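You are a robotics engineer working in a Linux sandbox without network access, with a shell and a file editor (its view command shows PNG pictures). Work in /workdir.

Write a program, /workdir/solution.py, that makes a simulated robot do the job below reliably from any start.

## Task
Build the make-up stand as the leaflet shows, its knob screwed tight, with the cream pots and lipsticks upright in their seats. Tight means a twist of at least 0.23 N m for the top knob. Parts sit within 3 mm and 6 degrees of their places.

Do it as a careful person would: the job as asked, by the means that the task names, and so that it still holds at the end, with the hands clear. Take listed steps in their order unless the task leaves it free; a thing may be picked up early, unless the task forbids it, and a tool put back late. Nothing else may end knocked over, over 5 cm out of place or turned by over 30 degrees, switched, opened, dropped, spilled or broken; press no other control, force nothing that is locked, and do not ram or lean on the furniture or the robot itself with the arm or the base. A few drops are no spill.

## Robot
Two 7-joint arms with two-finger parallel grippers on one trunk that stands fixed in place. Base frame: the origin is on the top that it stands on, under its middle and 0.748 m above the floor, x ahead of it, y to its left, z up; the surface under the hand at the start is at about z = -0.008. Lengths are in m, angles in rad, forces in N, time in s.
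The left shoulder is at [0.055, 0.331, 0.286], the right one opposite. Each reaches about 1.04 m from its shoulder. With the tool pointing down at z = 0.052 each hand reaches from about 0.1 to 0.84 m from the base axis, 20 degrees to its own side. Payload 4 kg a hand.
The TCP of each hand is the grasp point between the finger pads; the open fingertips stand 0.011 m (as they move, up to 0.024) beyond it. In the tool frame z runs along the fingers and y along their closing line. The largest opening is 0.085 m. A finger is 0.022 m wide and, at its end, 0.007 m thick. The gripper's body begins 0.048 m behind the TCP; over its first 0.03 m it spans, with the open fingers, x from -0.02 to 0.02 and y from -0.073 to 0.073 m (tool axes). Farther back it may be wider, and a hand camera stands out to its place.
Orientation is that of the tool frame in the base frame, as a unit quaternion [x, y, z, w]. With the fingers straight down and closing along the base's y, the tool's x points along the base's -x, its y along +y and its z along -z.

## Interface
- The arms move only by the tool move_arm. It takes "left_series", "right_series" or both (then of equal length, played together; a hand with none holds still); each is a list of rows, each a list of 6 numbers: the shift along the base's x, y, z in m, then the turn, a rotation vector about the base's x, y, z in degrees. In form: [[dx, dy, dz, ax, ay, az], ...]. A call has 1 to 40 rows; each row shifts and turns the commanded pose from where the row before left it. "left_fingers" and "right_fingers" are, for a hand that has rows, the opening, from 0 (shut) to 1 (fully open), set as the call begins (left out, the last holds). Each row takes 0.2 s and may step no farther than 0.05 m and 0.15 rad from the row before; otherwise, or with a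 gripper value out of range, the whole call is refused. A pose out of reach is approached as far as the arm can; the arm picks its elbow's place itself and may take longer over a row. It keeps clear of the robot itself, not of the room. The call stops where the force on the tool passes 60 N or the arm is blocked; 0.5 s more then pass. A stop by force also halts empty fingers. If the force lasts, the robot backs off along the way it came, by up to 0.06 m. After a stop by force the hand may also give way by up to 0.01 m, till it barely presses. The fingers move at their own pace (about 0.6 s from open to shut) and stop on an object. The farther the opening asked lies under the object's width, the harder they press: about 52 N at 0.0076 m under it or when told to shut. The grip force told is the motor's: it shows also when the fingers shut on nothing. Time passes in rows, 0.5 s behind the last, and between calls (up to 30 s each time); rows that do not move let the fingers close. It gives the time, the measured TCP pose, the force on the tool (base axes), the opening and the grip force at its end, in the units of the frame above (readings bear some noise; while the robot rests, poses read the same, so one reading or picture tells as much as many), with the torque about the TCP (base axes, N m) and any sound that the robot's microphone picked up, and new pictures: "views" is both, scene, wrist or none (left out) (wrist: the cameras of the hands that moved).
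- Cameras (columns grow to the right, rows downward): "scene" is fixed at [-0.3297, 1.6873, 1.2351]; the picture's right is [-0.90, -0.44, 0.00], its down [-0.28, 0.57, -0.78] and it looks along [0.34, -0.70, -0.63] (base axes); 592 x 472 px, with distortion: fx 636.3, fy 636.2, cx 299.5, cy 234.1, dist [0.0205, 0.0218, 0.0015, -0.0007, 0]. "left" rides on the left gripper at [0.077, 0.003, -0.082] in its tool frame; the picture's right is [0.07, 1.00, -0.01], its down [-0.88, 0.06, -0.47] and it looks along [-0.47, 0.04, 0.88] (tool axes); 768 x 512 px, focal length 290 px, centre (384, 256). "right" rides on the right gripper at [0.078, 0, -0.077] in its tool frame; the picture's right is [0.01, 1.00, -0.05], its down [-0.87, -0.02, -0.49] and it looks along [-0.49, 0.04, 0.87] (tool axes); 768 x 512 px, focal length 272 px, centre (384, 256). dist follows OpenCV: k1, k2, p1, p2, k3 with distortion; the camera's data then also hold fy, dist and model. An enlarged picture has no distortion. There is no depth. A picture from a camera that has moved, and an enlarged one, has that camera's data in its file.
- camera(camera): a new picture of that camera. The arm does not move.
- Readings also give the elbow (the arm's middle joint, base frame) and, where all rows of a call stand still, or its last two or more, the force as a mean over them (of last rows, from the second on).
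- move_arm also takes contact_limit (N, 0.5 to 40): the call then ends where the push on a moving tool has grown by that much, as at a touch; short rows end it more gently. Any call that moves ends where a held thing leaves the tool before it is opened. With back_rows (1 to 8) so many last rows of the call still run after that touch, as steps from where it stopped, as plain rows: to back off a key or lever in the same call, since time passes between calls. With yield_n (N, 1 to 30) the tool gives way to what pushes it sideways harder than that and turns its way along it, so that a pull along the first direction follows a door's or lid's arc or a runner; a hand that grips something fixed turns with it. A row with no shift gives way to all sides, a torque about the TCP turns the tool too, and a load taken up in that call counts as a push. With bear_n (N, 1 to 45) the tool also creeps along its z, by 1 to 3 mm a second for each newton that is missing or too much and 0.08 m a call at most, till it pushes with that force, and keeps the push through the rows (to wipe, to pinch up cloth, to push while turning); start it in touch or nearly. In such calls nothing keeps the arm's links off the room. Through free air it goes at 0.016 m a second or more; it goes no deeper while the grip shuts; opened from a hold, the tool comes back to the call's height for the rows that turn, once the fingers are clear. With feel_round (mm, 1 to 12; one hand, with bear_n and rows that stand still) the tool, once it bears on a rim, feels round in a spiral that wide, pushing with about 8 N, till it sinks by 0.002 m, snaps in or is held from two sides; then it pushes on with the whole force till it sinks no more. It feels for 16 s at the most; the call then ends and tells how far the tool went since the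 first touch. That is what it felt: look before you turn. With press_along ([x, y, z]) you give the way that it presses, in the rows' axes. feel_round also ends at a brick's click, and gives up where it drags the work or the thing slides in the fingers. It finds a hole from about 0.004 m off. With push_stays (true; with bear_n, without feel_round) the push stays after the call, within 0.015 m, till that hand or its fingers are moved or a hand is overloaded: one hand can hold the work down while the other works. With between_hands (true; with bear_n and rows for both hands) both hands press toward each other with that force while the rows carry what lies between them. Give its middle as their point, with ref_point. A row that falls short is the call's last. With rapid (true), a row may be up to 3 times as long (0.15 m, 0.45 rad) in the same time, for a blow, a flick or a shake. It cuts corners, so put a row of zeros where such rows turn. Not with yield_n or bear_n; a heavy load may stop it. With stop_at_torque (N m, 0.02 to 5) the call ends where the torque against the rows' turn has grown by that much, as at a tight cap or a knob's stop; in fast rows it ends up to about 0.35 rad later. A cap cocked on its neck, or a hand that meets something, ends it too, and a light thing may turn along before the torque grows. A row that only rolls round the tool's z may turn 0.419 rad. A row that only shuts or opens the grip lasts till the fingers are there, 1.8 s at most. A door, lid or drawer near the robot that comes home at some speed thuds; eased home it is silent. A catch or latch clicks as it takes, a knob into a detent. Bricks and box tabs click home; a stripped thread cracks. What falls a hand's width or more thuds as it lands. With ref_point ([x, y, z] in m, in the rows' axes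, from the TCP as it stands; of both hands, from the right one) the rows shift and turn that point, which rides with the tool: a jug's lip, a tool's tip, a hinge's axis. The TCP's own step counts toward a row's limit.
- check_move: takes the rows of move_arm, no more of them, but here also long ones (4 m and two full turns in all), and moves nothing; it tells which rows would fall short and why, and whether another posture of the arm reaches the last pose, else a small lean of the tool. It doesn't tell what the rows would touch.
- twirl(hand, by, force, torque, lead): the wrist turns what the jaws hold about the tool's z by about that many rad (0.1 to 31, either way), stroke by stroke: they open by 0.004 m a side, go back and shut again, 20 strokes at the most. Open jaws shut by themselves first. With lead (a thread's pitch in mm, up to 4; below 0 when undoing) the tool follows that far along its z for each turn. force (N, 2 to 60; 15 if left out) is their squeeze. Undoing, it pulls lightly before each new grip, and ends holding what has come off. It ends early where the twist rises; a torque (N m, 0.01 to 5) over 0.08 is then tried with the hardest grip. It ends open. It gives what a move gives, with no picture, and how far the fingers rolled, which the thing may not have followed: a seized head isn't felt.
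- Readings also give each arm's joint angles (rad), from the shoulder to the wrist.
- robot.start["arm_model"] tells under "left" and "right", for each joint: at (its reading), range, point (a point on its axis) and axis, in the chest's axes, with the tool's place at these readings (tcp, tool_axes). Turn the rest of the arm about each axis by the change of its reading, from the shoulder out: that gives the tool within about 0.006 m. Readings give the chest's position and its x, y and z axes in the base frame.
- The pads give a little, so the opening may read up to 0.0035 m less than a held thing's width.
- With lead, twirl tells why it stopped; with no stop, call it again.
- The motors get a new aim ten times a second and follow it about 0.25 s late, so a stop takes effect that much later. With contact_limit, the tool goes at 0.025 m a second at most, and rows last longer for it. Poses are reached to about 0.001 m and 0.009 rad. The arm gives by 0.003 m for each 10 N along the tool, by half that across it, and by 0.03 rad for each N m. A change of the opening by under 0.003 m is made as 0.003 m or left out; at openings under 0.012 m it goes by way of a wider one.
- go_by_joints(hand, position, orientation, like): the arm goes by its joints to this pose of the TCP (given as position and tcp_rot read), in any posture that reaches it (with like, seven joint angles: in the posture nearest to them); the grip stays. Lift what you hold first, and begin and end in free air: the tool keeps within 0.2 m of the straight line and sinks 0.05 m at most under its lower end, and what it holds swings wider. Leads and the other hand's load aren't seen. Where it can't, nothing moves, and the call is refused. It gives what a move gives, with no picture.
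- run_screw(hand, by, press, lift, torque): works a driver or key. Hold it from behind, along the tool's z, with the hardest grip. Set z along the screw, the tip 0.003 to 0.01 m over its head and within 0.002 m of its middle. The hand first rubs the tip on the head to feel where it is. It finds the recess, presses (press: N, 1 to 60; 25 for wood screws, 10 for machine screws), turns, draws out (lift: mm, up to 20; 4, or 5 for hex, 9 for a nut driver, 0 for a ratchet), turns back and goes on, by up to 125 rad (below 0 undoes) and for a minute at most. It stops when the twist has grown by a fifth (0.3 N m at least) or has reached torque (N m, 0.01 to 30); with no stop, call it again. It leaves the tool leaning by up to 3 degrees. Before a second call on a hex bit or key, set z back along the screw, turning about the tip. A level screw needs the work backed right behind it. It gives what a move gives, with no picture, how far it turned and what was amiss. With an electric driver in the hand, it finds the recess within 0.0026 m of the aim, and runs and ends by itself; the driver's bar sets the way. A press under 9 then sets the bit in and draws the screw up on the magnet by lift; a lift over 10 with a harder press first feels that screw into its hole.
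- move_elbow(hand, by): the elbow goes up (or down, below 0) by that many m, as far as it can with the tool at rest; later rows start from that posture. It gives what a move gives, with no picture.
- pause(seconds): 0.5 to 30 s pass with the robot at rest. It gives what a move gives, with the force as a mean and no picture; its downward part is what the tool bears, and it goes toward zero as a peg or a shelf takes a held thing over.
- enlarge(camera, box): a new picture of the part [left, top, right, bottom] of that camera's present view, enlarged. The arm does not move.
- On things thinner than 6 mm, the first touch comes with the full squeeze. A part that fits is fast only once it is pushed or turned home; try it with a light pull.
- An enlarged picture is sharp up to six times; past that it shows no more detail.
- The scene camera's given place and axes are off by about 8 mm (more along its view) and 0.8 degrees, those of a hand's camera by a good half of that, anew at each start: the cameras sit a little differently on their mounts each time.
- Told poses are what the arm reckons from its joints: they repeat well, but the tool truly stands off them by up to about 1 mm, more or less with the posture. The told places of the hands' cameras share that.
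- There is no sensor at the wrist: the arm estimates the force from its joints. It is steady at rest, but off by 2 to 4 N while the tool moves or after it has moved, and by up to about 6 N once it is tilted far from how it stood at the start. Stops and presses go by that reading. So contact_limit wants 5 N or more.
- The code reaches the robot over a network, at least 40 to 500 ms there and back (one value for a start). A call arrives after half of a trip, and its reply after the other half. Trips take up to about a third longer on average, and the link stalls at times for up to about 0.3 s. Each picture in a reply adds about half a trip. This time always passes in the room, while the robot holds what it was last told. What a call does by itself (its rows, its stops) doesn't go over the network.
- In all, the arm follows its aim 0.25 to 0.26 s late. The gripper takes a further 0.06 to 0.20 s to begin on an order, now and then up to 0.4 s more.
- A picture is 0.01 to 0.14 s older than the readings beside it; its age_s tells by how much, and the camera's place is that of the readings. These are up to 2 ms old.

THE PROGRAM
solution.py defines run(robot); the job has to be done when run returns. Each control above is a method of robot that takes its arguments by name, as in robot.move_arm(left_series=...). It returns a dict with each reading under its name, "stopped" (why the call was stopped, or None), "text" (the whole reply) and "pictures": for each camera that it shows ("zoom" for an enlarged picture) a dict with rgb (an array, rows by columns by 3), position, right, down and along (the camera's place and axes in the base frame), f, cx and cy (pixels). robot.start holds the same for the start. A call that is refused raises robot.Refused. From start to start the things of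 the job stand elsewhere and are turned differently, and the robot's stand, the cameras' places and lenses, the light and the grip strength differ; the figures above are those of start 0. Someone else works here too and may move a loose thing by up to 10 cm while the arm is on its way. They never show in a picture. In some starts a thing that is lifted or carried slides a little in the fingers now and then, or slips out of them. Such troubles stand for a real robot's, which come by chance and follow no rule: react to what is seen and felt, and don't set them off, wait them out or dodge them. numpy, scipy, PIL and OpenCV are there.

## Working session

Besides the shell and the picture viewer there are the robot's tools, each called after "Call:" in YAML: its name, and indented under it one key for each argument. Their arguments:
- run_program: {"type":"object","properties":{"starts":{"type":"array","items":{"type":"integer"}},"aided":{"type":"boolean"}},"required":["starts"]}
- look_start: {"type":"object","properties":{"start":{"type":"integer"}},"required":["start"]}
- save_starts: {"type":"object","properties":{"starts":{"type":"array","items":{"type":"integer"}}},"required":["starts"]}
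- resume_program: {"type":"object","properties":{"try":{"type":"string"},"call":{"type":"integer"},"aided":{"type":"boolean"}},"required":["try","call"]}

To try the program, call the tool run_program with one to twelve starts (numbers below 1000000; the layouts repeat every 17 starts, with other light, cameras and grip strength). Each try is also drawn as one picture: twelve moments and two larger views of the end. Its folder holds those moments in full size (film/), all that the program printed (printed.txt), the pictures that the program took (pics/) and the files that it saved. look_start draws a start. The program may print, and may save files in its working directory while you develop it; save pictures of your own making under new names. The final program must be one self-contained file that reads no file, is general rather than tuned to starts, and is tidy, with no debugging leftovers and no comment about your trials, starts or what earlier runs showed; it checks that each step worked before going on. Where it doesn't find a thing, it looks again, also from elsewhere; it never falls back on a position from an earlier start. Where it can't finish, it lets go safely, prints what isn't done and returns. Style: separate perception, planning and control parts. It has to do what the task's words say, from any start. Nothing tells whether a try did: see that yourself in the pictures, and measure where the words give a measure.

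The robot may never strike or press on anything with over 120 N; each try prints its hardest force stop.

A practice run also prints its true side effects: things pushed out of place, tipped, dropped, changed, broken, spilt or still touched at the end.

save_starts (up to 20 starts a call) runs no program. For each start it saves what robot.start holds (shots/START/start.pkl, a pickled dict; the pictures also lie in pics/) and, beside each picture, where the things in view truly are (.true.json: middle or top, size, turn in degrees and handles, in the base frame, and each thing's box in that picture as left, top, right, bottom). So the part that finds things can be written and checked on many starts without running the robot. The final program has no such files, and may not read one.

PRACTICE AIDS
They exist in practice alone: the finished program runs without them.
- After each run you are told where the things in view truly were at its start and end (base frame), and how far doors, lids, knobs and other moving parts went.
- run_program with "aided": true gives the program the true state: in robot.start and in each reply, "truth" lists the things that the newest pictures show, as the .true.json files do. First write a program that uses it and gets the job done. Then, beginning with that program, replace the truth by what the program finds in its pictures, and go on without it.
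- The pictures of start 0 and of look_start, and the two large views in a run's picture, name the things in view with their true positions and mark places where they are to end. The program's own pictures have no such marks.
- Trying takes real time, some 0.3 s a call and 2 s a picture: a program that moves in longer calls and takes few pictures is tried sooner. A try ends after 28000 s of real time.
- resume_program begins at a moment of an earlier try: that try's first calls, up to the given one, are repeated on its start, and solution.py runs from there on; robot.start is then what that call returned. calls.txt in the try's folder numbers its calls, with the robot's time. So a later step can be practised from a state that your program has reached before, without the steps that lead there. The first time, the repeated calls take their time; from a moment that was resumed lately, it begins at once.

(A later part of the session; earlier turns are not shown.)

```bash
cd /workdir && ls && wc -l src/*.py && ls runs | tail -20
```

```text
dev
pics
runs
shots
solution.py
src
start0
  121 src/a_geom.py
  268 src/b_shapes.py
  192 src/c_fit.py
  295 src/d_find.py
   74 src/e_scene.py
   77 src/f_kin.py
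  165 src/g_space.py
  260 src/h_plan.py
  159 src/i_arm.py
  150 src/j_scout.py
 1761 total
007_start12
008_start12
009_start12
010_start12
011_start1
011_start12
011_start3
011_start4
011_start5
011_start7
012_start12
013_start12
014_start12
020_start12
021_start0
021_start1
021_start13
021_start6
021_start7
021_start8
```

```bash
cd /workdir && cat src/a_geom.py src/b_shapes.py
```

```text
"""Builds the make-up stand with a two-armed robot.

Parts of this file: geometry, the kit's shapes, perception, planning, control, and the job itself.
Lengths are in m and angles in rad. A pose is a 4 x 4 matrix.
"""
import copy
import functools
import itertools
import math
from collections import Counter, namedtuple

import cv2
import numpy as np
from scipy import ndimage
from scipy.optimize import least_squares, linear_sum_assignment
from scipy.spatial.transform import Rotation

# =====================================================================================
# Geometry
# =====================================================================================

MM = 1e-3
DEG = math.pi / 180
UP = np.array([0.0, 0.0, 1.0])


def rot(vector):
    """Rotation matrices of rotation vectors."""
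    return Rotation.from_rotvec(vector).as_matrix()


def rotvec(matrix):
    return Rotation.from_matrix(matrix).as_rotvec()


def rot_x(angle):
    return rot([angle, 0, 0])


def rot_y(angle):
    return rot([0, angle, 0])


def rot_z(angle):
    return rot([0, 0, angle])


def pose(position=(0, 0, 0), axes=None):
    result = np.eye(4)
    result[:3, 3] = position
    if axes is not None:
        result[:3, :3] = axes
    return result


def upright(x, y, z, yaw=0.0):
    return pose((x, y, z), rot_z(yaw))


def inverse(frame):
    return pose(-frame[:3, :3].T @ frame[:3, 3], frame[:3, :3].T)


def apply(frame, points):
    return np.asarray(points, float) @ frame[:3, :3].T + frame[:3, 3]


def shifted(frame, by):
    return pose(by) @ frame


def raised(frame, by):
    return shifted(frame, by * UP)


def yaw_of(frame):
    return math.atan2(frame[1, 0], frame[0, 0])


def tilt_of(frame):
    return math.acos(np.clip(frame[2, 2], -1, 1))


def wrap(angle, period=2 * math.pi):
    return (angle + period / 2) % period - period / 2


def heading(angle):
    return np.array([math.cos(angle), math.sin(angle), 0.0])


def norm(vectors):
    return np.linalg.norm(vectors, axis=-1)


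def unit(vectors):
    return vectors / np.maximum(norm(vectors), 1e-12)[..., None]


def difference(first, second):
    """The shift and the turn that lead from the second pose to the first, as six numbers."""
    return np.r_[first[:3, 3] - second[:3, 3], rotvec(first[:3, :3] @ second[:3, :3].T)]


def gap(first, second):
    """Distance and angle between two poses."""
    return norm(difference(first, second).reshape(2, 3))


def passes(points, eye, centre, radius):
    """Which of the lines from the points to the eye pass through a ball."""
    rays = points - eye
    share = np.clip(rays @ (centre - eye) / np.maximum((rays ** 2).sum(-1), 1e-12), 0, 1)
    return norm(eye + share[:, None] * rays - centre) < radius


def tool_axes(yaw, lean=0.0):
    """Fingers down, with the camera's side towards yaw; the wrist leans to that side by lean."""
    return rot_z(yaw) @ rot_y(lean) @ np.diag([1.0, -1.0, -1.0])


# =====================================================================================
# Shapes of the kit and of the hand
# =====================================================================================

class Solid:
    """An upright box or cylinder, perhaps with a bore of the same form and with rounded edges."""

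    def __init__(self, half, bottom, top, frame=None, bore=0.0, fillet=0.0):
        self.round = np.isscalar(half)
        self.half = np.array([half, half] if self.round else half, float)
        self.bottom, self.top, self.bore, self.fillet = bottom, top, bore, fillet
        self.frame = np.eye(4) if frame is None else frame
        self.corners = apply(self.frame, self._corners())

    def loop(self, height, half=None, count=64):
        """The outline at a height, anticlockwise, in the frame of the thing."""
        half = self.half if half is None else half
        angles = np.linspace(0, 2 * math.pi, count + 1)
        flat = np.c_[np.cos(angles), np.sin(angles)] if self.round else \
            np.array([[1, 1], [-1, 1], [-1, -1], [1, -1], [1, 1]])
        return apply(self.frame, np.c_[flat * half, np.full(len(flat), height)])

    def _corners(self):
        """Points whose convex hull is the solid."""
        rings = []
        for angle in np.linspace(0, math.pi / 2, 5 if self.fillet else 1):
            inset, drop = self.fillet * (1 - math.cos(angle)), self.fillet * (1 - math.sin(angle))
            rings += [self.loop(height, self.half - inset) for height in (self.top - drop, self.bottom + drop)]
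        return apply(inverse(self.frame), np.vstack(rings))

    def distance(self, points):
        """Signed distance of points that are given in the frame of the thing."""
        local = apply(inverse(self.frame), points)
        flat = norm(local[..., :2])[..., None] if self.round else np.abs(local[..., :2])
        side = flat - self.half[:flat.shape[-1]]
        if self.bore:
            side = np.maximum(side, self.bore - flat.max(-1, keepdims=True))
        over = np.concatenate([side, np.maximum(local[..., 2:] - self.top, self.bottom - local[..., 2:])], axis=-1)
        return norm(np.maximum(over, 0)) + np.minimum(over.max(-1), 0)

    def crossing(self, points, eye):
        """How far the lines from the points to the eye run through the solid."""
        back = inverse(self.frame)
        start = apply(back, points)
        ray = apply(back, eye) - start + 1e-12
        low, high = np.sort((np.array([[self.bottom], [self.top]]) - start[:, 2]) / ray[:, 2], axis=0)
        low, high = np.maximum(low, 0), np.minimum(high, 1)

        def inside(half):
            if self.round:
                a, b = (ray[:, :2] ** 2).sum(1), (ray[:, :2] * start[:, :2]).sum(1)
                root = np.sqrt(np.maximum(b ** 2 - a * ((start[:, :2] ** 2).sum(1) - half[0] ** 2), 0))
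                enter, leave = (-b - root) / a, (-b + root) / a
            else:
                first, second = (-half - start[:, :2]) / ray[:, :2], (half - start[:, :2]) / ray[:, :2]
                enter, leave = np.minimum(first, second).max(1), np.maximum(first, second).min(1)
            return np.maximum(np.minimum(leave, high) - np.maximum(enter, low), 0)

        return (inside(self.half) - (inside(np.full(2, self.bore)) if self.bore else 0)) * norm(ray)


OUTLINE, BRIGHT_INSIDE, CREASE = range(3)


class Shape:
    """A part with its origin in the middle of its underside.

    outlined are the solids whose silhouettes show. lines are (points, style) of further edges, with
    the top face on their left. patch are the corners of what shows its colour. symmetry is the number
    of like places round z, 0 for a round part. tipped are the turns in which it may come to lie.
    """

    def __init__(self, colour, symmetry, outlined, others=(), lines=(), patch=None, tipped=()):
        self.colour, self.symmetry = colour, symmetry
        self.outlined, self.solids, self.lines = list(outlined), [*outlined, *others], list(lines)
        self.corners = np.vstack([solid.corners for solid in self.solids])
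        self.patch = self.solids[0].corners if patch is None else patch
        self.height = self.corners[:, 2].max()
        self.radius = norm(self.corners[:, :2]).max()
        self.half = self.corners[:, :2].max(0)
        self.bound = norm(self.corners - UP * self.height / 2).max()
        inside = np.mgrid[-0.8:0.8:7j, -0.8:0.8:7j, 0.05:0.9:6j].reshape(3, -1).T * [*self.half, self.height]
        self.core = inside[self.distance(inside) < 0]
        self.rests = [pose(-axes[:, 2] * [1, 1, 0] * self.height / 2 - UP * (self.corners @ axes[2]).min(), axes)
                      for axes in (np.eye(3), *tipped)]

    def distance(self, points):
        return np.min([solid.distance(points) for solid in self.solids], axis=0)


ON_SIDE, ON_FACE, ON_HEAD = rot_y(math.pi / 2), rot_x(math.pi / 2), rot_y(math.pi)

# Sizes in mm that several parts share.
FOOT_TOP, POST_TOP, STUD_TOP = 17.0, 150.0, 166.7
TIER_FLOOR, TIER_WALL, HUB_HALF, HUB_TOP, BORE_HALF, SLEEVE_TOP = 4.0, 3.1, 12.9, 30.0, 7.5, 75.0
DISC_RADII = {"large tier": 100.0, "small tier": 75.0, "foot": 75.0}


def tier_shape(u, radius, rim_top, seat_at, seat_bore, seat_top):
    """A tier, with the poses of what stands in its slots and seats."""
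    inside, slot_half, guide = radius - TIER_WALL, 2.47, 2.85
    quarters = np.arange(4) * math.pi / 2
    seats = [pose(heading(turn + math.pi / 4) * seat_at * u, rot_z(turn + math.pi / 4)) for turn in quarters]
    tubes = [Solid(radius * u, 0, rim_top * u, bore=inside * u),
             Solid((HUB_HALF * u, HUB_HALF * u), 0, HUB_TOP * u, bore=BORE_HALF * u),
             *(Solid((seat_bore + 2.9) * u, 0, seat_top * u, seat, seat_bore * u) for seat in seats)]
    guides = []
    for turn, side, middle in itertools.product(quarters, (-1, 1), (HUB_HALF + 4.8, inside - 4.8)):
        frame = upright(0, 0, 0, turn) @ pose((middle * u, side * (slot_half + guide / 2) * u, 0))
        guides.append(Solid((4.8 * u, guide / 2 * u), 0, (rim_top - 0.55) * u, frame))
    lines = [solid.loop(solid.top) for solid in tubes]
    lines += [solid.loop(solid.top, solid.bore)[::-1] for solid in tubes]
    lines += [solid.loop(solid.top)[i:i + 2] for solid in guides for i in (0, 2)]
    shape = Shape("white", 4, [], [*tubes, *guides, Solid(radius * u, 0, TIER_FLOOR * u)],
                  [(line, BRIGHT_INSIDE) for line in lines])
    shape.seats = [raised(seat, TIER_FLOOR * u) for seat in seats]
    shape.slots = [upright(0, 0, TIER_FLOOR * u, turn) @ pose(((HUB_HALF + inside) / 2 * u, 0, 0)) for turn in quarters]
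    return shape


def foot_shape(u):
    stud = Solid(3.97 * u, (POST_TOP - 5) * u, STUD_TOP * u, fillet=0.85 * u)
    return Shape("white", 4, [Solid(DISC_RADII["foot"] * u, 0, FOOT_TOP * u, fillet=2 * u),
                              Solid((6.55 * u, 6.55 * u), FOOT_TOP * u, POST_TOP * u, fillet=0.5 * u), stud],
                 lines=[(stud.loop(stud.top, 3.1 * u), BRIGHT_INSIDE)])


def divider_shape(u, half, height):
    thick, corner = 1.92, 9.7
    plate = Solid((half * u, thick * u), 0, height * u)
    bend = np.linspace(0, math.pi / 2, 7)
    side = np.r_[[[half, 0]], np.c_[half - corner * (1 - np.cos(bend)), height - corner * (1 - np.sin(bend))]]
    plate.corners = np.array([[x * i, thick * j, z] for x, z in side for i in (-1, 1) for j in (-1, 1)]) * u
    top = plate.loop(plate.top, plate.half - [corner * u, 0])
    return Shape("pink", 2, [plate], lines=[(top[i:i + 2], CREASE) for i in (0, 2)], tipped=[ON_FACE])


def sleeve_shape(u):
    tube = Solid((10.9 * u, 10.9 * u), 0, SLEEVE_TOP * u, bore=BORE_HALF * u)
    return Shape("pink", 4, [tube], lines=[(tube.loop(tube.top, tube.bore)[::-1], BRIGHT_INSIDE)], tipped=[ON_SIDE])


def pot_shape(u):
    jar = Solid(21.2 * u, 0, 38.3 * u, fillet=2.6 * u)
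    return Shape("teal", 0, [jar], lines=[(jar.loop(z * u), OUTLINE) for z in (25.5, 27.5)],
                 patch=Solid(21.2 * u, 20 * u, jar.top).corners, tipped=[ON_SIDE])


def lipstick_shape(u):
    case, cap = Solid(9.95 * u, 0, 72 * u, fillet=1.7 * u), Solid(9.95 * u, 24.4 * u, 72 * u)
    return Shape("red", 0, [case], lines=[(cap.loop(cap.bottom), OUTLINE)], patch=cap.corners, tipped=[ON_SIDE])


def knob_shape(u):
    return Shape("gold", 0, [Solid(15.65 * u, 17.1 * u, 33.1 * u, fillet=3 * u), Solid(10.4 * u, 0, 21 * u)],
                 tipped=[ON_SIDE, ON_HEAD])


def kit_shapes(scale):
    """The parts' shapes. Their sizes above are in mm, and scale is how much larger this kit is."""
    u = scale * MM
    return {"foot": foot_shape(u),
            "large tier": tier_shape(u, DISC_RADII["large tier"], rim_top=21.6, seat_at=57.95, seat_bore=21.95, seat_top=11.45),
            "small tier": tier_shape(u, DISC_RADII["small tier"], rim_top=19.6, seat_at=47, seat_bore=10.75, seat_top=19.5),
            "long divider": divider_shape(u, half=41.25, height=41.8),
            "short divider": divider_shape(u, half=28.9, height=34),
            "sleeve": sleeve_shape(u), "pot": pot_shape(u), "lipstick": lipstick_shape(u), "knob": knob_shape(u),
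            "rack": Shape("table", 2, [Solid((23 * u, 24 * u), 0, 16 * u)])}


class Thing:
    """A part at a pose."""

    def __init__(self, kind, shape, frame):
        self.kind, self.shape, self.pose = kind, shape, frame

    @property
    def middle(self):
        return apply(self.pose, UP * self.shape.height / 2)

    @property
    def corners(self):
        return apply(self.pose, self.shape.corners)

    def at(self, frame):
        return Thing(self.kind, self.shape, frame)

    def distance(self, points):
        return self.shape.distance(apply(inverse(self.pose), points))

    def hides(self, points, eye, owners=None):
        """Which points it hides from the eye. A point is not hidden by the solid that owns it."""
        hidden = np.zeros(len(points), bool)
        if not passes(points, eye, self.middle, self.shape.bound).any():
            return hidden
        back = inverse(self.pose)
        points, eye = apply(back, points), apply(back, eye)
        for index, solid in enumerate(self.shape.solids):
            hidden |= (solid.crossing(points, eye) > 0.8 * MM) & (owners != index)
        return hidden


def turned(thing, degrees):
    """The thing turned round the vertical through its middle by each of some angles."""
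    return [thing.at(pose(thing.middle, rot_z(turn * DEG)) @ shifted(thing.pose, -thing.middle)) for turn in degrees]


def finger_reach(width):
    """How far the fingertips stand beyond the TCP at an opening."""
    return math.sqrt(0.0575 ** 2 - (width / 2 - 0.0057) ** 2) - 0.033


@functools.lru_cache(64)
def hand_shape(width, pad=0.0):
    """What a hand's camera sees of the gripper at an opening, in the tool's frame and thickened by pad."""
    def block(half_x, inner, outer, back, front, side, lean=0.0):
        frame = pose((0, side * (inner + outer) / 2, (back + front) / 2), rot_x(side * lean))
        half_z = (front - back) / 2 / math.cos(lean) + pad
        return Solid((half_x + pad, (outer - inner) / 2 + pad), -half_z, half_z, frame)

    half, tip = width / 2, finger_reach(width)
    solids = [Solid(0.038 + pad, -0.14, -0.1), block(0.02, -0.042, 0.042, -0.1, -0.06, 1),
              block(0.017, -0.022, 0.022, -0.07, -0.047, 1)]
    for side in (-1, 1):
        solids += [block(0.011, half, half + 0.007, tip - 0.0375, tip, side),
                   block(0.008, half + 0.003, half + 0.013, tip - 0.04, tip - 0.006, side),
                   block(0.014, half + 0.003, half + 0.031, tip - 0.057, tip - 0.037, side)]
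        lean = math.atan2(0.0057 - half, tip + 0.033)
        solids += [block(0.0195, half / 2 + 0.003, half / 2 + 0.017, -0.078, tip - 0.038, side, lean),
                   block(0.014, half / 2 + 0.017, half / 2 + 0.05, -0.085, tip - 0.05, side, lean + 0.45)]
    return Shape("black", 1, [], solids)


def packed(low, high, radius):
    """Balls, as rows of x, y, z and radius, that cover a box."""
    low, high = np.sort([low, high], axis=0)
    inset = np.minimum(0.8 * radius, (high - low) / 2)
    rows = [np.linspace(a, b, math.ceil((b - a) / (1.2 * radius) - 1e-6) + 1) for a, b in zip(low + inset, high - inset)]
    return np.array([(*centre, radius) for centre in itertools.product(*rows)])


@functools.lru_cache(64)
def hand_balls(width):
    """The hand with its camera and wrist at an opening, as balls in the tool's frame."""
    half, tip = width / 2, finger_reach(width)
    links = 0.062 + 0.33 * half
    finger = np.vstack([packed((-0.011, half, tip - 0.007), (0.011, half + 0.007, tip), 0.004),
                        packed((-0.011, half, tip - 0.04), (0.011, half + 0.013, tip - 0.006), 0.007),
                        packed((-0.014, half + 0.003, tip - 0.06), (0.014, half + 0.031, tip - 0.037), 0.013),
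                        packed((-0.02, 0.022, -0.08), (0.02, links, tip - 0.056), 0.018)])
    return np.vstack([finger, finger * [1, -1, 1, 1],
                      packed((-0.02, -0.022, -0.07), (0.02, 0.022, -0.048), 0.014),
                      packed((-0.02, -0.045, -0.1), (0.02, 0.045, -0.065), 0.025),
                      packed((-0.055, -0.017, -0.119), (-0.031, 0.017, -0.082), 0.015),
                      packed((0.065, -0.021, -0.114), (0.098, 0.021, -0.083), 0.016),
                      packed((0.03, -0.045, -0.163), (0.082, 0.045, -0.12), 0.027),
                      [(0, 0, z, radius) for z, radius in zip(np.linspace(-0.125, -0.31, 6), np.linspace(0.044, 0.06, 6))]])


def thing_balls(thing):
    """Balls that cover a thing."""
    shape = thing.shape
    radius = max(min(*shape.half, shape.height / 2, 0.015), 0.006) * 1.25
    balls = packed((*-shape.half, 0), (*shape.half, shape.height), radius)
    balls = balls[shape.distance(balls[:, :3]) < radius]
    return np.c_[apply(thing.pose, balls[:, :3]), balls[:, 3]]
```

```bash
cd /workdir && cat src/c_fit.py
```

```text
# =====================================================================================
# Perception: pictures, and fitting shapes to their edges
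# =====================================================================================

def told_camera(picture):
    return pose(picture["position"], rot(rotvec(np.c_[picture["right"], picture["down"], picture["along"]])))


class View:
    """A picture with the pose of its camera. screens are the robot's own parts, which may hide things."""

    def __init__(self, picture, correction=np.eye(4), screens=()):
        self.told = told_camera(picture)
        self.camera, self.screens, self.masks = self.told @ correction, list(screens), {}
        self.focal, self.centre = picture["f"], np.array([picture["cx"], picture["cy"]]) - 0.5
        self.size = np.array(picture["rgb"].shape[1::-1])
        self.rgb = picture["rgb"]
        self.enlarged = self.focal > 0.5 * self.size[0]
        self.colours = cv2.GaussianBlur(np.float32(picture["rgb"]), (0, 0), 0.8)
        self.levels = cv2.GaussianBlur(cv2.pyrDown(cv2.pyrDown(self.colours)), (0, 0), 1.4) + 10

    @property
    def eye(self):
        return self.camera[:3, 3]

    def project(self, points):
        local = apply(inverse(self.camera), points)
        return self.centre + self.focal * local[..., :2] / np.maximum(local[..., 2:], 1e-3)

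    def on_level(self, pixels, height):
        """Where the rays through the pixels reach a height."""
        flat = (np.asarray(pixels) - self.centre) / self.focal
        rays = np.concatenate([flat, np.ones_like(flat[..., :1])], axis=-1) @ self.camera[:3, :3].T
        return self.eye + rays * (height - self.eye[2]) / np.minimum(rays[..., 2:], -1e-3)

    def shows(self, pixels, border=3):
        return ((pixels >= border) & (pixels < self.size - 1 - border)).all(-1)

    def pixel_size(self, point):
        return max(apply(inverse(self.camera), point)[2], 0.02) / self.focal

    def laid_flat(self, image, corner, step, cells):
        """The image as a level grid shows it. Its first index counts steps along x from the corner."""
        lens = np.array([[self.focal, 0, self.centre[0]], [0, self.focal, self.centre[1]], [0, 0, 1]])
        matrix = lens @ self.camera[:3, :3].T @ np.c_[[0, step, 0], [step, 0, 0], corner - self.eye]
        flat = cv2.warpPerspective(image, matrix, tuple(cells[::-1]), flags=cv2.INTER_NEAREST | cv2.WARP_INVERSE_MAP)
        rows, columns = np.ogrid[:cells[0], :cells[1]]
        return flat * (matrix[2, 0] * columns > -matrix[2, 1] * rows - matrix[2, 2])

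    def stencil(self, points):
        """The pixels that the convex hull of the points covers."""
        image = np.zeros(self.size[::-1], np.uint8)
        hull = cv2.convexHull(np.int32(np.clip(self.project(points), -1e4, 1e4).round()))
        return cv2.fillConvexPoly(image, hull, 1) > 0


def sample(image, pixels):
    """Values of an image between its pixels."""
    flat = np.float32(pixels).reshape(-1, 2)
    padded = np.zeros((-(-max(len(flat), 1) // 1024) * 1024, 2), np.float32)
    padded[:len(flat)] = np.clip(flat, -1e4, 1e4)
    values = cv2.remap(image, padded.reshape(-1, 1024, 2), None, cv2.INTER_LINEAR, borderMode=cv2.BORDER_REPLICATE)
    return values.reshape(len(padded), -1)[:len(flat)].reshape(np.shape(pixels)[:-1] + image.shape[2:])


class Edges:
    """Points on the edges of a thing that a view should show, with their outward normals in it."""

    def __init__(self, thing, view, others=(), spacing=1.5 * MM):
        lines = []
        for index, solid in enumerate(thing.shape.outlined):
            flat = np.float32(view.project(apply(thing.pose, solid.corners)))
            hull = cv2.convexHull(flat, clockwise=True, returnPoints=False).ravel()
            lines.append((solid.corners[np.r_[hull, hull[0]]], OUTLINE, index))
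        lines += [(line, style, -1) for line, style in thing.shape.lines]
        parts = []
        for line, style, owner in lines:
            run = np.r_[0, np.cumsum(norm(np.diff(line, axis=0)))]
            count = max(int(run[-1] / spacing), 1)
            places = (np.arange(count) + 0.5) * run[-1] / count
            piece = np.searchsorted(run, places) - 1
            along = unit(line[piece + 1] - line[piece])
            parts.append(np.c_[line[piece] + along * (places - run[piece])[:, None], along,
                               np.full(count, style), np.full(count, owner)])
        table = np.vstack(parts)
        points = apply(thing.pose, table[:, :3])
        pixels = view.project(points)
        seen = view.shows(pixels) & ~thing.hides(points, view.eye, table[:, 7])
        self.expected = max(seen.sum(), 1)
        for other in (*others, *view.screens):
            seen[seen] = ~other.hides(points[seen], view.eye)
        table, pixels = table[seen], pixels[seen]
        along = unit(view.project(apply(thing.pose, table[:, :3] + 0.1 * MM * table[:, 3:6])) - pixels)
        self.view, self.local, self.styles, self.owners = view, table[:, :3], table[:, 6], table[:, 7]
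        self.normals = np.c_[-along[:, 1], along[:, 0]]
        self.pixel = view.pixel_size(points[seen].mean(0) if seen.any() else thing.middle)

    def strengths(self, pixels):
        """How strongly the picture changes across the edges, at pixels given as (edge, any, 2)."""
        normals = self.normals[:, None]
        view = self.view
        change = sample(view.colours, pixels - normals) - sample(view.colours, pixels + normals)
        red, green, blue = np.moveaxis(change / sample(view.levels, pixels / 4), -1, 0)
        colour, light = np.hypot(red - green, blue - green), (red + green + blue) / 3
        styles = self.styles[:, None]
        return np.where(styles == BRIGHT_INSIDE, np.maximum(light, 0),
                        np.hypot(colour, light * np.where(styles == CREASE, 1.0, 0.5)))

    def nearest(self, frame, reach):
        """The edges in the picture near those of the thing at a pose: their pixels and their weights."""
        pixels = self.view.project(apply(frame, self.local))
        reach = max(reach / self.pixel, 2.0)
        steps = np.arange(-math.ceil(reach) - 1, math.ceil(reach) + 2)
        across = pixels[:, None] + steps[:, None] * self.normals[:, None]
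        along = self.normals[:, None, ::-1] * [1, -1]
        profile = np.mean([self.strengths(across + shift * along) for shift in (-1.5, 0, 1.5)], axis=0)
        before, here, after = profile[:, :-2], profile[:, 1:-1], profile[:, 2:]
        merit = ((here >= before) & (here > after)) * np.sqrt(here) * np.exp(-(steps[1:-1] / reach) ** 2)
        rows, best = np.arange(len(pixels)), merit.argmax(1)
        before, here, after = before[rows, best], here[rows, best], after[rows, best]
        offsets = steps[1:-1][best] + np.clip(0.5 * (after - before) / (2 * here - before - after + 1e-9), -1, 1)
        rise = here - np.percentile(profile, 20, axis=1)
        return pixels + offsets[:, None] * self.normals, np.clip((rise - 0.012) / 0.03, 0, 1) * (merit[rows, best] > 0)


class Fit:
    """The pose at which a thing's edges meet those in some views.

    doubt holds the standard deviations of the thing's given pose, three shifts and three turns along
    axes. quality is the share of its edges that the pictures show where the fitted pose has them, and
    weakest is that share among the edges of the worst direction.
    """

    def __init__(self, thing, views, doubt, others=(), reach=3 * MM, axes=np.eye(3), start=None, spacing=1.5 * MM):
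        frame = thing.pose if start is None else start
        pivot = UP * thing.shape.height / 2
        both = np.kron(np.eye(2), axes)
        prior = both @ np.diag(1 / np.square(doubt)) @ both.T
        for window in np.geomspace(reach, 0.6 * MM, 5 if reach > 1.5 * MM else 2):
            edges = [Edges(thing.at(frame), view, others, spacing) for view in views]
            edges = [each for each in edges if len(each.local)]
            found = [each.nearest(frame, window) for each in edges]
            for _ in range(4):
                middle = apply(frame, pivot)
                away = np.r_[middle - thing.middle, rotvec(frame[:3, :3] @ thing.pose[:3, :3].T)]
                normal, right = prior.copy(), -prior @ away
                for each, (pixels, weights) in zip(edges, found):
                    misses, slopes = self._misses(each, frame, pixels, middle)
                    noise = max(0.5, 0.25 * MM / each.pixel)
                    weights = weights / (1 + (misses / max(0.3 * window / each.pixel, 0.7)) ** 2) ** 2 / noise ** 2
                    normal += slopes.T @ (slopes * weights[:, None])
                    right += slopes.T @ (misses * weights)
                step = np.linalg.solve(normal, right)
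                frame = pose(middle + step[:3], rot(step[3:])) @ shifted(frame, -middle)
        self.pose = frame
        self.doubt = np.sqrt(np.diag(np.linalg.inv(normal)))
        hits = [weights * (np.abs(self._misses(each, frame, pixels, middle)[0]) < max(1.2, 0.35 * MM / each.pixel))
                for each, (pixels, weights) in zip(edges, found)]
        self.count = sum(map(len, hits))
        self.quality = self.weakest = sum(map(np.sum, hits)) / max(self.count, 15)
        for each, hit in zip(edges, hits):
            facing = (each.normals @ np.array([heading(turn * 15 * DEG)[:2] for turn in range(12)]).T) ** 8
            self.weakest = min(self.weakest, ((hit @ facing + 1) / (facing.sum(0) + 1)).min())

    @staticmethod
    def _misses(edges, frame, pixels, middle):
        """How far the found edges lie from the thing's, in pixels, and how a change of pose moves these."""
        view = edges.view
        points = apply(frame, edges.local)
        local = apply(inverse(view.camera), points)
        flat = local[:, :2] / local[:, 2:]
        slope = np.c_[edges.normals, -(edges.normals * flat).sum(1)] * view.focal / local[:, 2:] @ view.camera[:3, :3].T
        misses = ((pixels - view.centre - view.focal * flat) * edges.normals).sum(1)
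        return misses, np.c_[slope, np.cross(points - middle, slope)]


def slide(things, view, others, reach):
    """That of the things which meets most edges when it is shifted on its level by up to reach, so shifted."""
    best, best_score = things[0], 0.0
    for thing in things:
        edges = Edges(thing, view, others, max(thing.shape.radius / 16, 2 * MM))
        if len(edges.local) < 8:
            continue
        steps = np.linspace(-reach, reach, 2 * int(np.clip(reach / (edges.pixel * 1.5), 1, 16)) + 1)
        shifts = np.array([(x, y, 0) for x in steps for y in steps])
        pixels = view.project(apply(thing.pose, edges.local)[:, None] + shifts)
        scores = (np.minimum(edges.strengths(pixels), 0.12) * view.shows(pixels)).mean(0)
        if scores.max() > best_score:
            best, best_score = thing.at(shifted(thing.pose, shifts[scores.argmax()])), scores.max()
    return best
```

```bash
cd /workdir && cat src/d_find.py
```

```text
# =====================================================================================
# Perception: colours, and finding parts on the table
# =====================================================================================

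def chroma(colours):
    """Logarithms of red and of blue over green, which light and shade hardly change."""
    logs = np.log(colours + 4)
    return logs[..., ::2] - logs[..., 1:2]


def commonest(values, width):
    """The middle of the densest cluster of two-dimensional values."""
    counts, first, second = np.histogram2d(*values.T, bins=150, range=[[-1.5, 1.5]] * 2)
    i, j = np.unravel_index(ndimage.gaussian_filter(counts, width / 0.02).argmax(), counts.shape)
    return np.median(values[norm(values - [first[i], second[j]]) < 3 * width + 0.02], axis=0)


class Palette:
    """How white things and the bare table look to a camera, learnt from its views of the work place."""

    def __init__(self, views, table):
        spots = np.array([(x, y, table) for x in np.arange(0.1, 0.8, 0.01) for y in np.arange(-0.8, 0.9, 0.01)])
        colours, bright = [], []
        for view in views:
            pixels = view.project(spots)
            colours.append(sample(view.colours, pixels[view.shows(pixels)]))
            bright.append(colours[-1].min(1) > np.percentile(colours[-1].min(1), 85))
        colours, bright = np.vstack(colours), np.concatenate(bright)
        self.white = commonest(chroma(colours[bright]), 0.02)
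        tints = chroma(colours[colours.max(1) > 45]) - self.white
        self.table = commonest(tints[tints[:, 0] - tints[:, 1] > 0.1], 0.04)

    def masks(self, view):
        """For each colour, the pixels that have it."""
        tints = chroma(view.colours) - np.float32(self.white)
        red, blue = tints[..., 0], tints[..., 1]
        along, across = np.moveaxis(tints @ np.float32([unit(self.table), unit(self.table)[::-1] * [-1, 1]]).T, -1, 0)
        strength = along / norm(self.table)
        wooden = (strength > 0.5) & (strength < 1.6) & (np.abs(across) < 0.05 + 0.09 * along)
        light = np.log(view.colours.sum(-1) + 12)
        shrunk = [cv2.resize(np.float32(image), None, fx=1 / 8, fy=1 / 8, interpolation=cv2.INTER_AREA)
                  for image in (light * wooden, wooden)]
        total, share = (cv2.GaussianBlur(image, (0, 0), 8) for image in shrunk)
        lighter = light - cv2.resize(total / np.maximum(share, 1e-6), tuple(view.size))
        redder = red + blue - self.table.sum()
        masks = {"table": wooden & (lighter < 0.3) & (lighter > -0.9),
                 "white": (np.hypot(red, blue) < 0.14) & (strength < 0.5),
                 "teal": red < -0.18,
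                 "red": (red > 0.55) & (redder > 0.3),
                 "pink": (red > 0.16) & (red < 0.9) & (blue > -0.12) & (redder > 0.14) & (across > 0.06),
                 "gold": (blue - red < -0.15) & (blue < -0.12) & (red > -0.12) & (red < 0.45) & (~wooden | (lighter > 0.3))}
        return {colour: cv2.morphologyEx(np.uint8(mask), cv2.MORPH_OPEN, np.ones((3, 3), np.uint8))
                for colour, mask in masks.items()}


def blobs(view, mask, height, core):
    """The patches of a mask below the camera, as if they lay at a height, where they are wider than twice core.

    Yields the middle, the direction, half the length and half the width of each.
    """
    reach, step = 0.8 * (view.eye[2] - height), max(MM, core / 20)
    corner, cells = np.r_[view.eye[:2] - reach, height], max(int(2 * reach / step), 3)
    flat = np.pad(view.laid_flat(mask, corner, step, (cells, cells))[1:-1, 1:-1], 1)
    outlines = cv2.findContours(flat, cv2.RETR_LIST, cv2.CHAIN_APPROX_SIMPLE)[0]
    for outline in outlines:
        if cv2.contourArea(outline) * step ** 2 < (4 * core) ** 2:
            cv2.fillPoly(flat, [outline], 1)
    depth = cv2.distanceTransform(flat, cv2.DIST_L2, 5) * step
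    labels, _ = ndimage.label(depth > core)
    for number, window in enumerate(ndimage.find_objects(labels), 1):
        inside = labels[window] == number
        points = (np.argwhere(inside) + [window[0].start, window[1].start]) * step + corner[:2]
        spread = points - points.mean(0)
        along = np.linalg.eigh(spread.T @ spread)[1][:, 1]
        yield (np.r_[points.mean(0), height], math.atan2(along[1], along[0]), np.ptp(spread @ along) / 2 + core,
               depth[window][inside].max())


def guesses(kind, shape, view, level):
    """Rough poses of a part, standing or lying on a level, that would explain patches of its colour."""
    for rest in shape.rests:
        patch = apply(rest, shape.patch)
        centre, (long, wide, high) = (patch.max(0) + patch.min(0)) / 2, np.ptp(patch, axis=0) / 2
        least, most = min(long, wide), max(long, wide)
        for middle, direction, length, width in blobs(view, view.masks[shape.colour], level + centre[2], 0.6 * least):
            smear = high * np.abs((middle - view.eye) @ rot_z(direction)) / (view.eye[2] - middle[2]) + 4 * MM
            if 0.75 * most < length < 1.1 * math.hypot(long, wide) + smear[0] and 0.75 * least < width < 1.2 * least + smear[1]:
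                if rest is not shape.rests[0]:
                    turns = np.arange(0, 360, 180 if most > 1.6 * least else 20)
                elif shape.symmetry == 4:
                    turns = np.arange(0, 90, 5 if shape.radius > 0.05 else 10)
                else:
                    turns = np.zeros(1)
                yield [Thing(kind, shape, upright(*middle, direction + turn) @ shifted(rest, -centre)) for turn in turns * DEG]


def colour_share(thing, view):
    """How much of the thing shows in its own colour."""
    pixels = view.masks[thing.shape.colour][view.stencil(apply(thing.pose, thing.shape.patch))]
    return pixels.mean() if len(pixels) else 0.0


def in_sight(points, view, others=()):
    """The share of the points that a view shows."""
    seen = view.shows(view.project(points))
    for other in (*view.screens, *others):
        seen &= ~other.hides(points, view.eye)
    return seen.mean()


def loose_doubt(thing, shift):
    """How far a part on the table may be from its pose. Dividers sit askew in their racks, and so may what lies."""
    if "divider" in thing.kind or tilt_of(thing.pose) > 0.1:
        return [shift, shift, 0.004, 0.1, 0.1, 0.1]
    return [shift, shift, 0.0007, 0.004, 0.004, 0.1]


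def overlap(first, second):
    """Whether two things claim the same room, or nearly so if they have the same colour."""
    least = 7 * MM if first.shape.colour == second.shape.colour else 0
    return norm(first.middle - second.middle) < first.shape.bound + second.shape.bound and any(
        one.distance(apply(other.pose, other.shape.core)).min() < least for one, other in ((first, second), (second, first)))


class Survey:
    """Views from above, and the parts that two or more of them agree on.

    wanted tells how many of each kind are sought, and known are the things whose places are sure.
    """

    def __init__(self, shapes, level, wanted, known):
        self.shapes, self.level, self.wanted, self.known = shapes, level, wanted, known
        self.views, self.hints, self.single, self.sightings = [], [], [], []

    def add(self, view):
        """Takes hints from a view. If it is enlarged, they are fitted to it, and then to the other views."""
        self.views.append(view)
        sure = self.known + [thing for score, thing in self.sightings if score > 0.88]
        for kind in self.wanted:
            for options in guesses(kind, self.shapes[kind], view, self.level):
                self.hints.append(options[0])
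                if view.enlarged and not any(overlap(thing, options[0]) for thing in sure):
                    thing = slide(options, view, (), 4 * MM)
                    fit = Fit(thing, [view], loose_doubt(thing, 0.003), spacing=max(2 * MM, thing.shape.radius / 20))
                    if fit.quality > 0.55:
                        self.single.append(thing.at(fit.pose))
        for thing in list(self.single):
            witnesses = self._witnesses(thing)
            if len(witnesses) > 1:
                self.single.remove(thing)
                self.sightings.append(self._appraise(thing, witnesses, sure))

    def _witnesses(self, thing):
        """The three sharpest views that show the thing, each from another place."""
        chosen = []
        for view in sorted(self.views, key=lambda view: view.pixel_size(thing.middle) * norm(view.eye - thing.middle)):
            if len(chosen) < 3 and all(norm(view.eye - other.eye) > 0.04 for other in chosen) and \
                    in_sight(thing.corners[::7], view) > 0.8 and colour_share(thing, view) > 0.35:
                chosen.append(view)
        return chosen

    @staticmethod
    def _appraise(thing, views, others):
        """A score for how well the views show the thing's edges and its colour, and the thing fitted to them."""
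        spacing = max(1.5 * MM, thing.shape.radius / 25)
        thing = thing.at(Fit(thing, views, loose_doubt(thing, 0.003), others, spacing=spacing).pose)
        fits = [Fit(thing, [view], [0.001] * 3 + [0.003] * 3, others, 1.2 * MM, spacing=spacing) for view in views]
        edges = np.mean(sorted(0.7 * fit.quality + 0.3 * fit.weakest for fit in fits)[-2:])
        colour = min(max(colour_share(thing, view) for view in views) / 0.7, 1)
        return edges * colour - 0.12 * (tilt_of(thing.pose) > 0.5), thing

    def parts(self, least):
        """The best sightings of what is wanted, down to a least score."""
        kept = []
        for score, thing in sorted(self.sightings, key=lambda sighting: -sighting[0]):
            if score > least and sum(other.kind == thing.kind for other in kept) < self.wanted[thing.kind] and \
                    not any(overlap(thing, other) for other in self.known + kept):
                kept.append(thing)
        return kept

    def open_questions(self):
        """Where parts have been seen only from aside, where hints of those that lack lie, and how many these are."""
        found = self.parts(0.62)
        lacking = self.wanted - Counter(thing.kind for thing in found)
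        aside = [thing.middle for thing in found if min(norm((view.eye - thing.middle)[:2]) for view in self.views) > 0.17]
        hints = [hint.middle for hint in self.hints if hint.kind in lacking and
                 not any(overlap(hint, thing) for thing in self.known + found)]
        return aside, hints, lacking


def discs_in(view, level):
    """The tiers and the foot as far as a view shows them, each with the size that the kit seems to have."""
    for middle, _, length, width in blobs(view, view.masks["white"], level + 0.018, 0.045):
        for kind, radius in DISC_RADII.items():
            scale = width / (radius * MM)
            if abs(scale - 1) < 0.14 and length < 1.25 * width:
                disc = Thing(kind, kit_shapes(scale)[kind], upright(*middle[:2], level))
                disc = slide(turned(disc, range(0, 90, 5)), view, (), 5 * MM)
                fit = Fit(disc, [view], [0.01] * 3 + [0.01, 0.01, 0.1], reach=4 * MM, spacing=3 * MM)
                if fit.quality > 0.75:
                    yield disc.at(fit.pose), scale
                    break


class Calibration:
    """How the cameras sit on the hands, the kit's size and the table's height, from views of tiers at rest."""

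    NOISE = np.repeat([0.3 * MM, 0.002], 3)

    def __init__(self, scale):
        self.scale, self.corrections, self.targets, self.sightings, self.misses = scale, {}, {}, [], {}

    def begin(self, hand, tier):
        self.sightings = [each for each in self.sightings if each[0] != hand]
        self.corrections[hand], self.targets[hand] = np.eye(4), tier.pose

    def add(self, hand, view, frame):
        """Takes in the pose at which a view shows the hand's tier, and solves anew."""
        seen = inverse(view.camera) @ frame
        self.sightings.append((hand, view.told, seen[:3, 3] / self.scale, seen[:3, :3]))

        def misses(values):
            self.scale, rows = values[0], values[1:].reshape(-1, 10)
            for name, row in zip(self.targets, rows):
                self.corrections[name], self.targets[name] = pose(row[:3], rot(row[3:6])), upright(*row[6:])
            errors = [difference(told @ self.corrections[name] @ pose(place * self.scale, axes), self.targets[name])
                      for name, told, place, axes in self.sightings] / self.NOISE
            self.misses[hand] = np.sqrt(np.mean(errors[[each[0] == hand for each in self.sightings]] ** 2))
            return np.r_[errors.ravel(), rows[:, :6].ravel() / 0.006, rows[:, 8] / 0.01, (self.scale - 1) / 0.1]

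        start = [np.r_[np.zeros(6), target[:3, 3], yaw_of(target)] for target in self.targets.values()]
        misses(least_squares(misses, np.r_[self.scale, np.ravel(start)], loss="soft_l1", f_scale=2, x_scale=1e-3).x)

    @property
    def level(self):
        return np.mean([target[2, 3] for target in self.targets.values()])

    @classmethod
    def most_telling(cls, cameras, target, count):
        """The indices of those camera poses whose views of a target settle the unknowns best."""
        gains = []
        for camera in cameras:
            axes, ray = camera[:3, :3], target - camera[:3, 3]
            slopes = np.block([[axes, np.cross(axes.T, ray).T, ray[:, None], np.eye(3, 4)],
                               [np.zeros((3, 3)), axes, np.zeros((3, 4)), UP[:, None]]]) / cls.NOISE[:, None]
            gains.append(slopes.T @ slopes)
        known, chosen = np.eye(11) / 0.02 ** 2, []
        for _ in range(min(count, len(gains))):
            worth = np.linalg.slogdet(known + gains)[1]
            worth[chosen] = -np.inf
            chosen.append(worth.argmax())
            known = known + gains[chosen[-1]]
        return chosen


class Room:
    """How tall unknown things may be at each spot: every sight line to the bare table lowers that."""

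    CORNER, STEP, CELLS = np.array([-0.5, -1.2]), 0.004, (400, 600)
    HEIGHTS = np.r_[0:0.1:0.008, 0.104:0.361:0.016]

    def __init__(self, level, free):
        """free are places that are known not to lie behind a wall."""
        self.level = level
        self.tops = np.full(self.CELLS, self.HEIGHTS[-1], np.float32)
        self.border = cv2.convexHull(np.float32(free)[:, :2].copy())

    def carve(self, view):
        _, labels, sizes, _ = cv2.connectedComponentsWithStats(cv2.erode(view.masks["table"], np.ones((3, 3), np.uint8)))
        bare = np.uint8((labels > 0) & (sizes[labels, cv2.CC_STAT_AREA] > 2000))
        for height in self.HEIGHTS[::-1]:
            seen = view.laid_flat(bare, np.r_[self.CORNER, self.level + height], self.STEP, self.CELLS)
            self.tops[(seen > 0) & (self.tops > height)] = height
        spots = np.argwhere(cv2.morphologyEx(seen, cv2.MORPH_OPEN, np.ones((7, 7), np.uint8))) * self.STEP + self.CORNER
        spots = spots[norm(spots - view.eye[:2]) < 1.5 * view.eye[2]]
        self.border = cv2.convexHull(np.float32(np.r_[self.border[:, 0], spots]))

    def explain(self, corners):
        """Takes a known thing out of the unknown."""
        fill(self.tops, (corners[:, :2] - self.CORNER) / self.STEP, 0, rim=2)

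    def heights(self):
        """The heights over the table, with a wall wherever no table has been seen."""
        inside = fill(np.zeros(self.CELLS, np.uint8), (self.border[:, 0] - self.CORNER) / self.STEP, 1)
        return np.where(inside > 0, self.tops, np.float32(2))


def fill(grid, cells, value, rim=0):
    """Sets the convex hull of some cells of a grid, and a rim round it, to a value."""
    hull = cv2.convexHull(np.int32((cells[:, ::-1] * 16).round()))
    if rim:
        cv2.polylines(grid, [hull], True, value, 2 * rim + 1, shift=4)
    return cv2.fillConvexPoly(grid, hull, value, shift=4)
```

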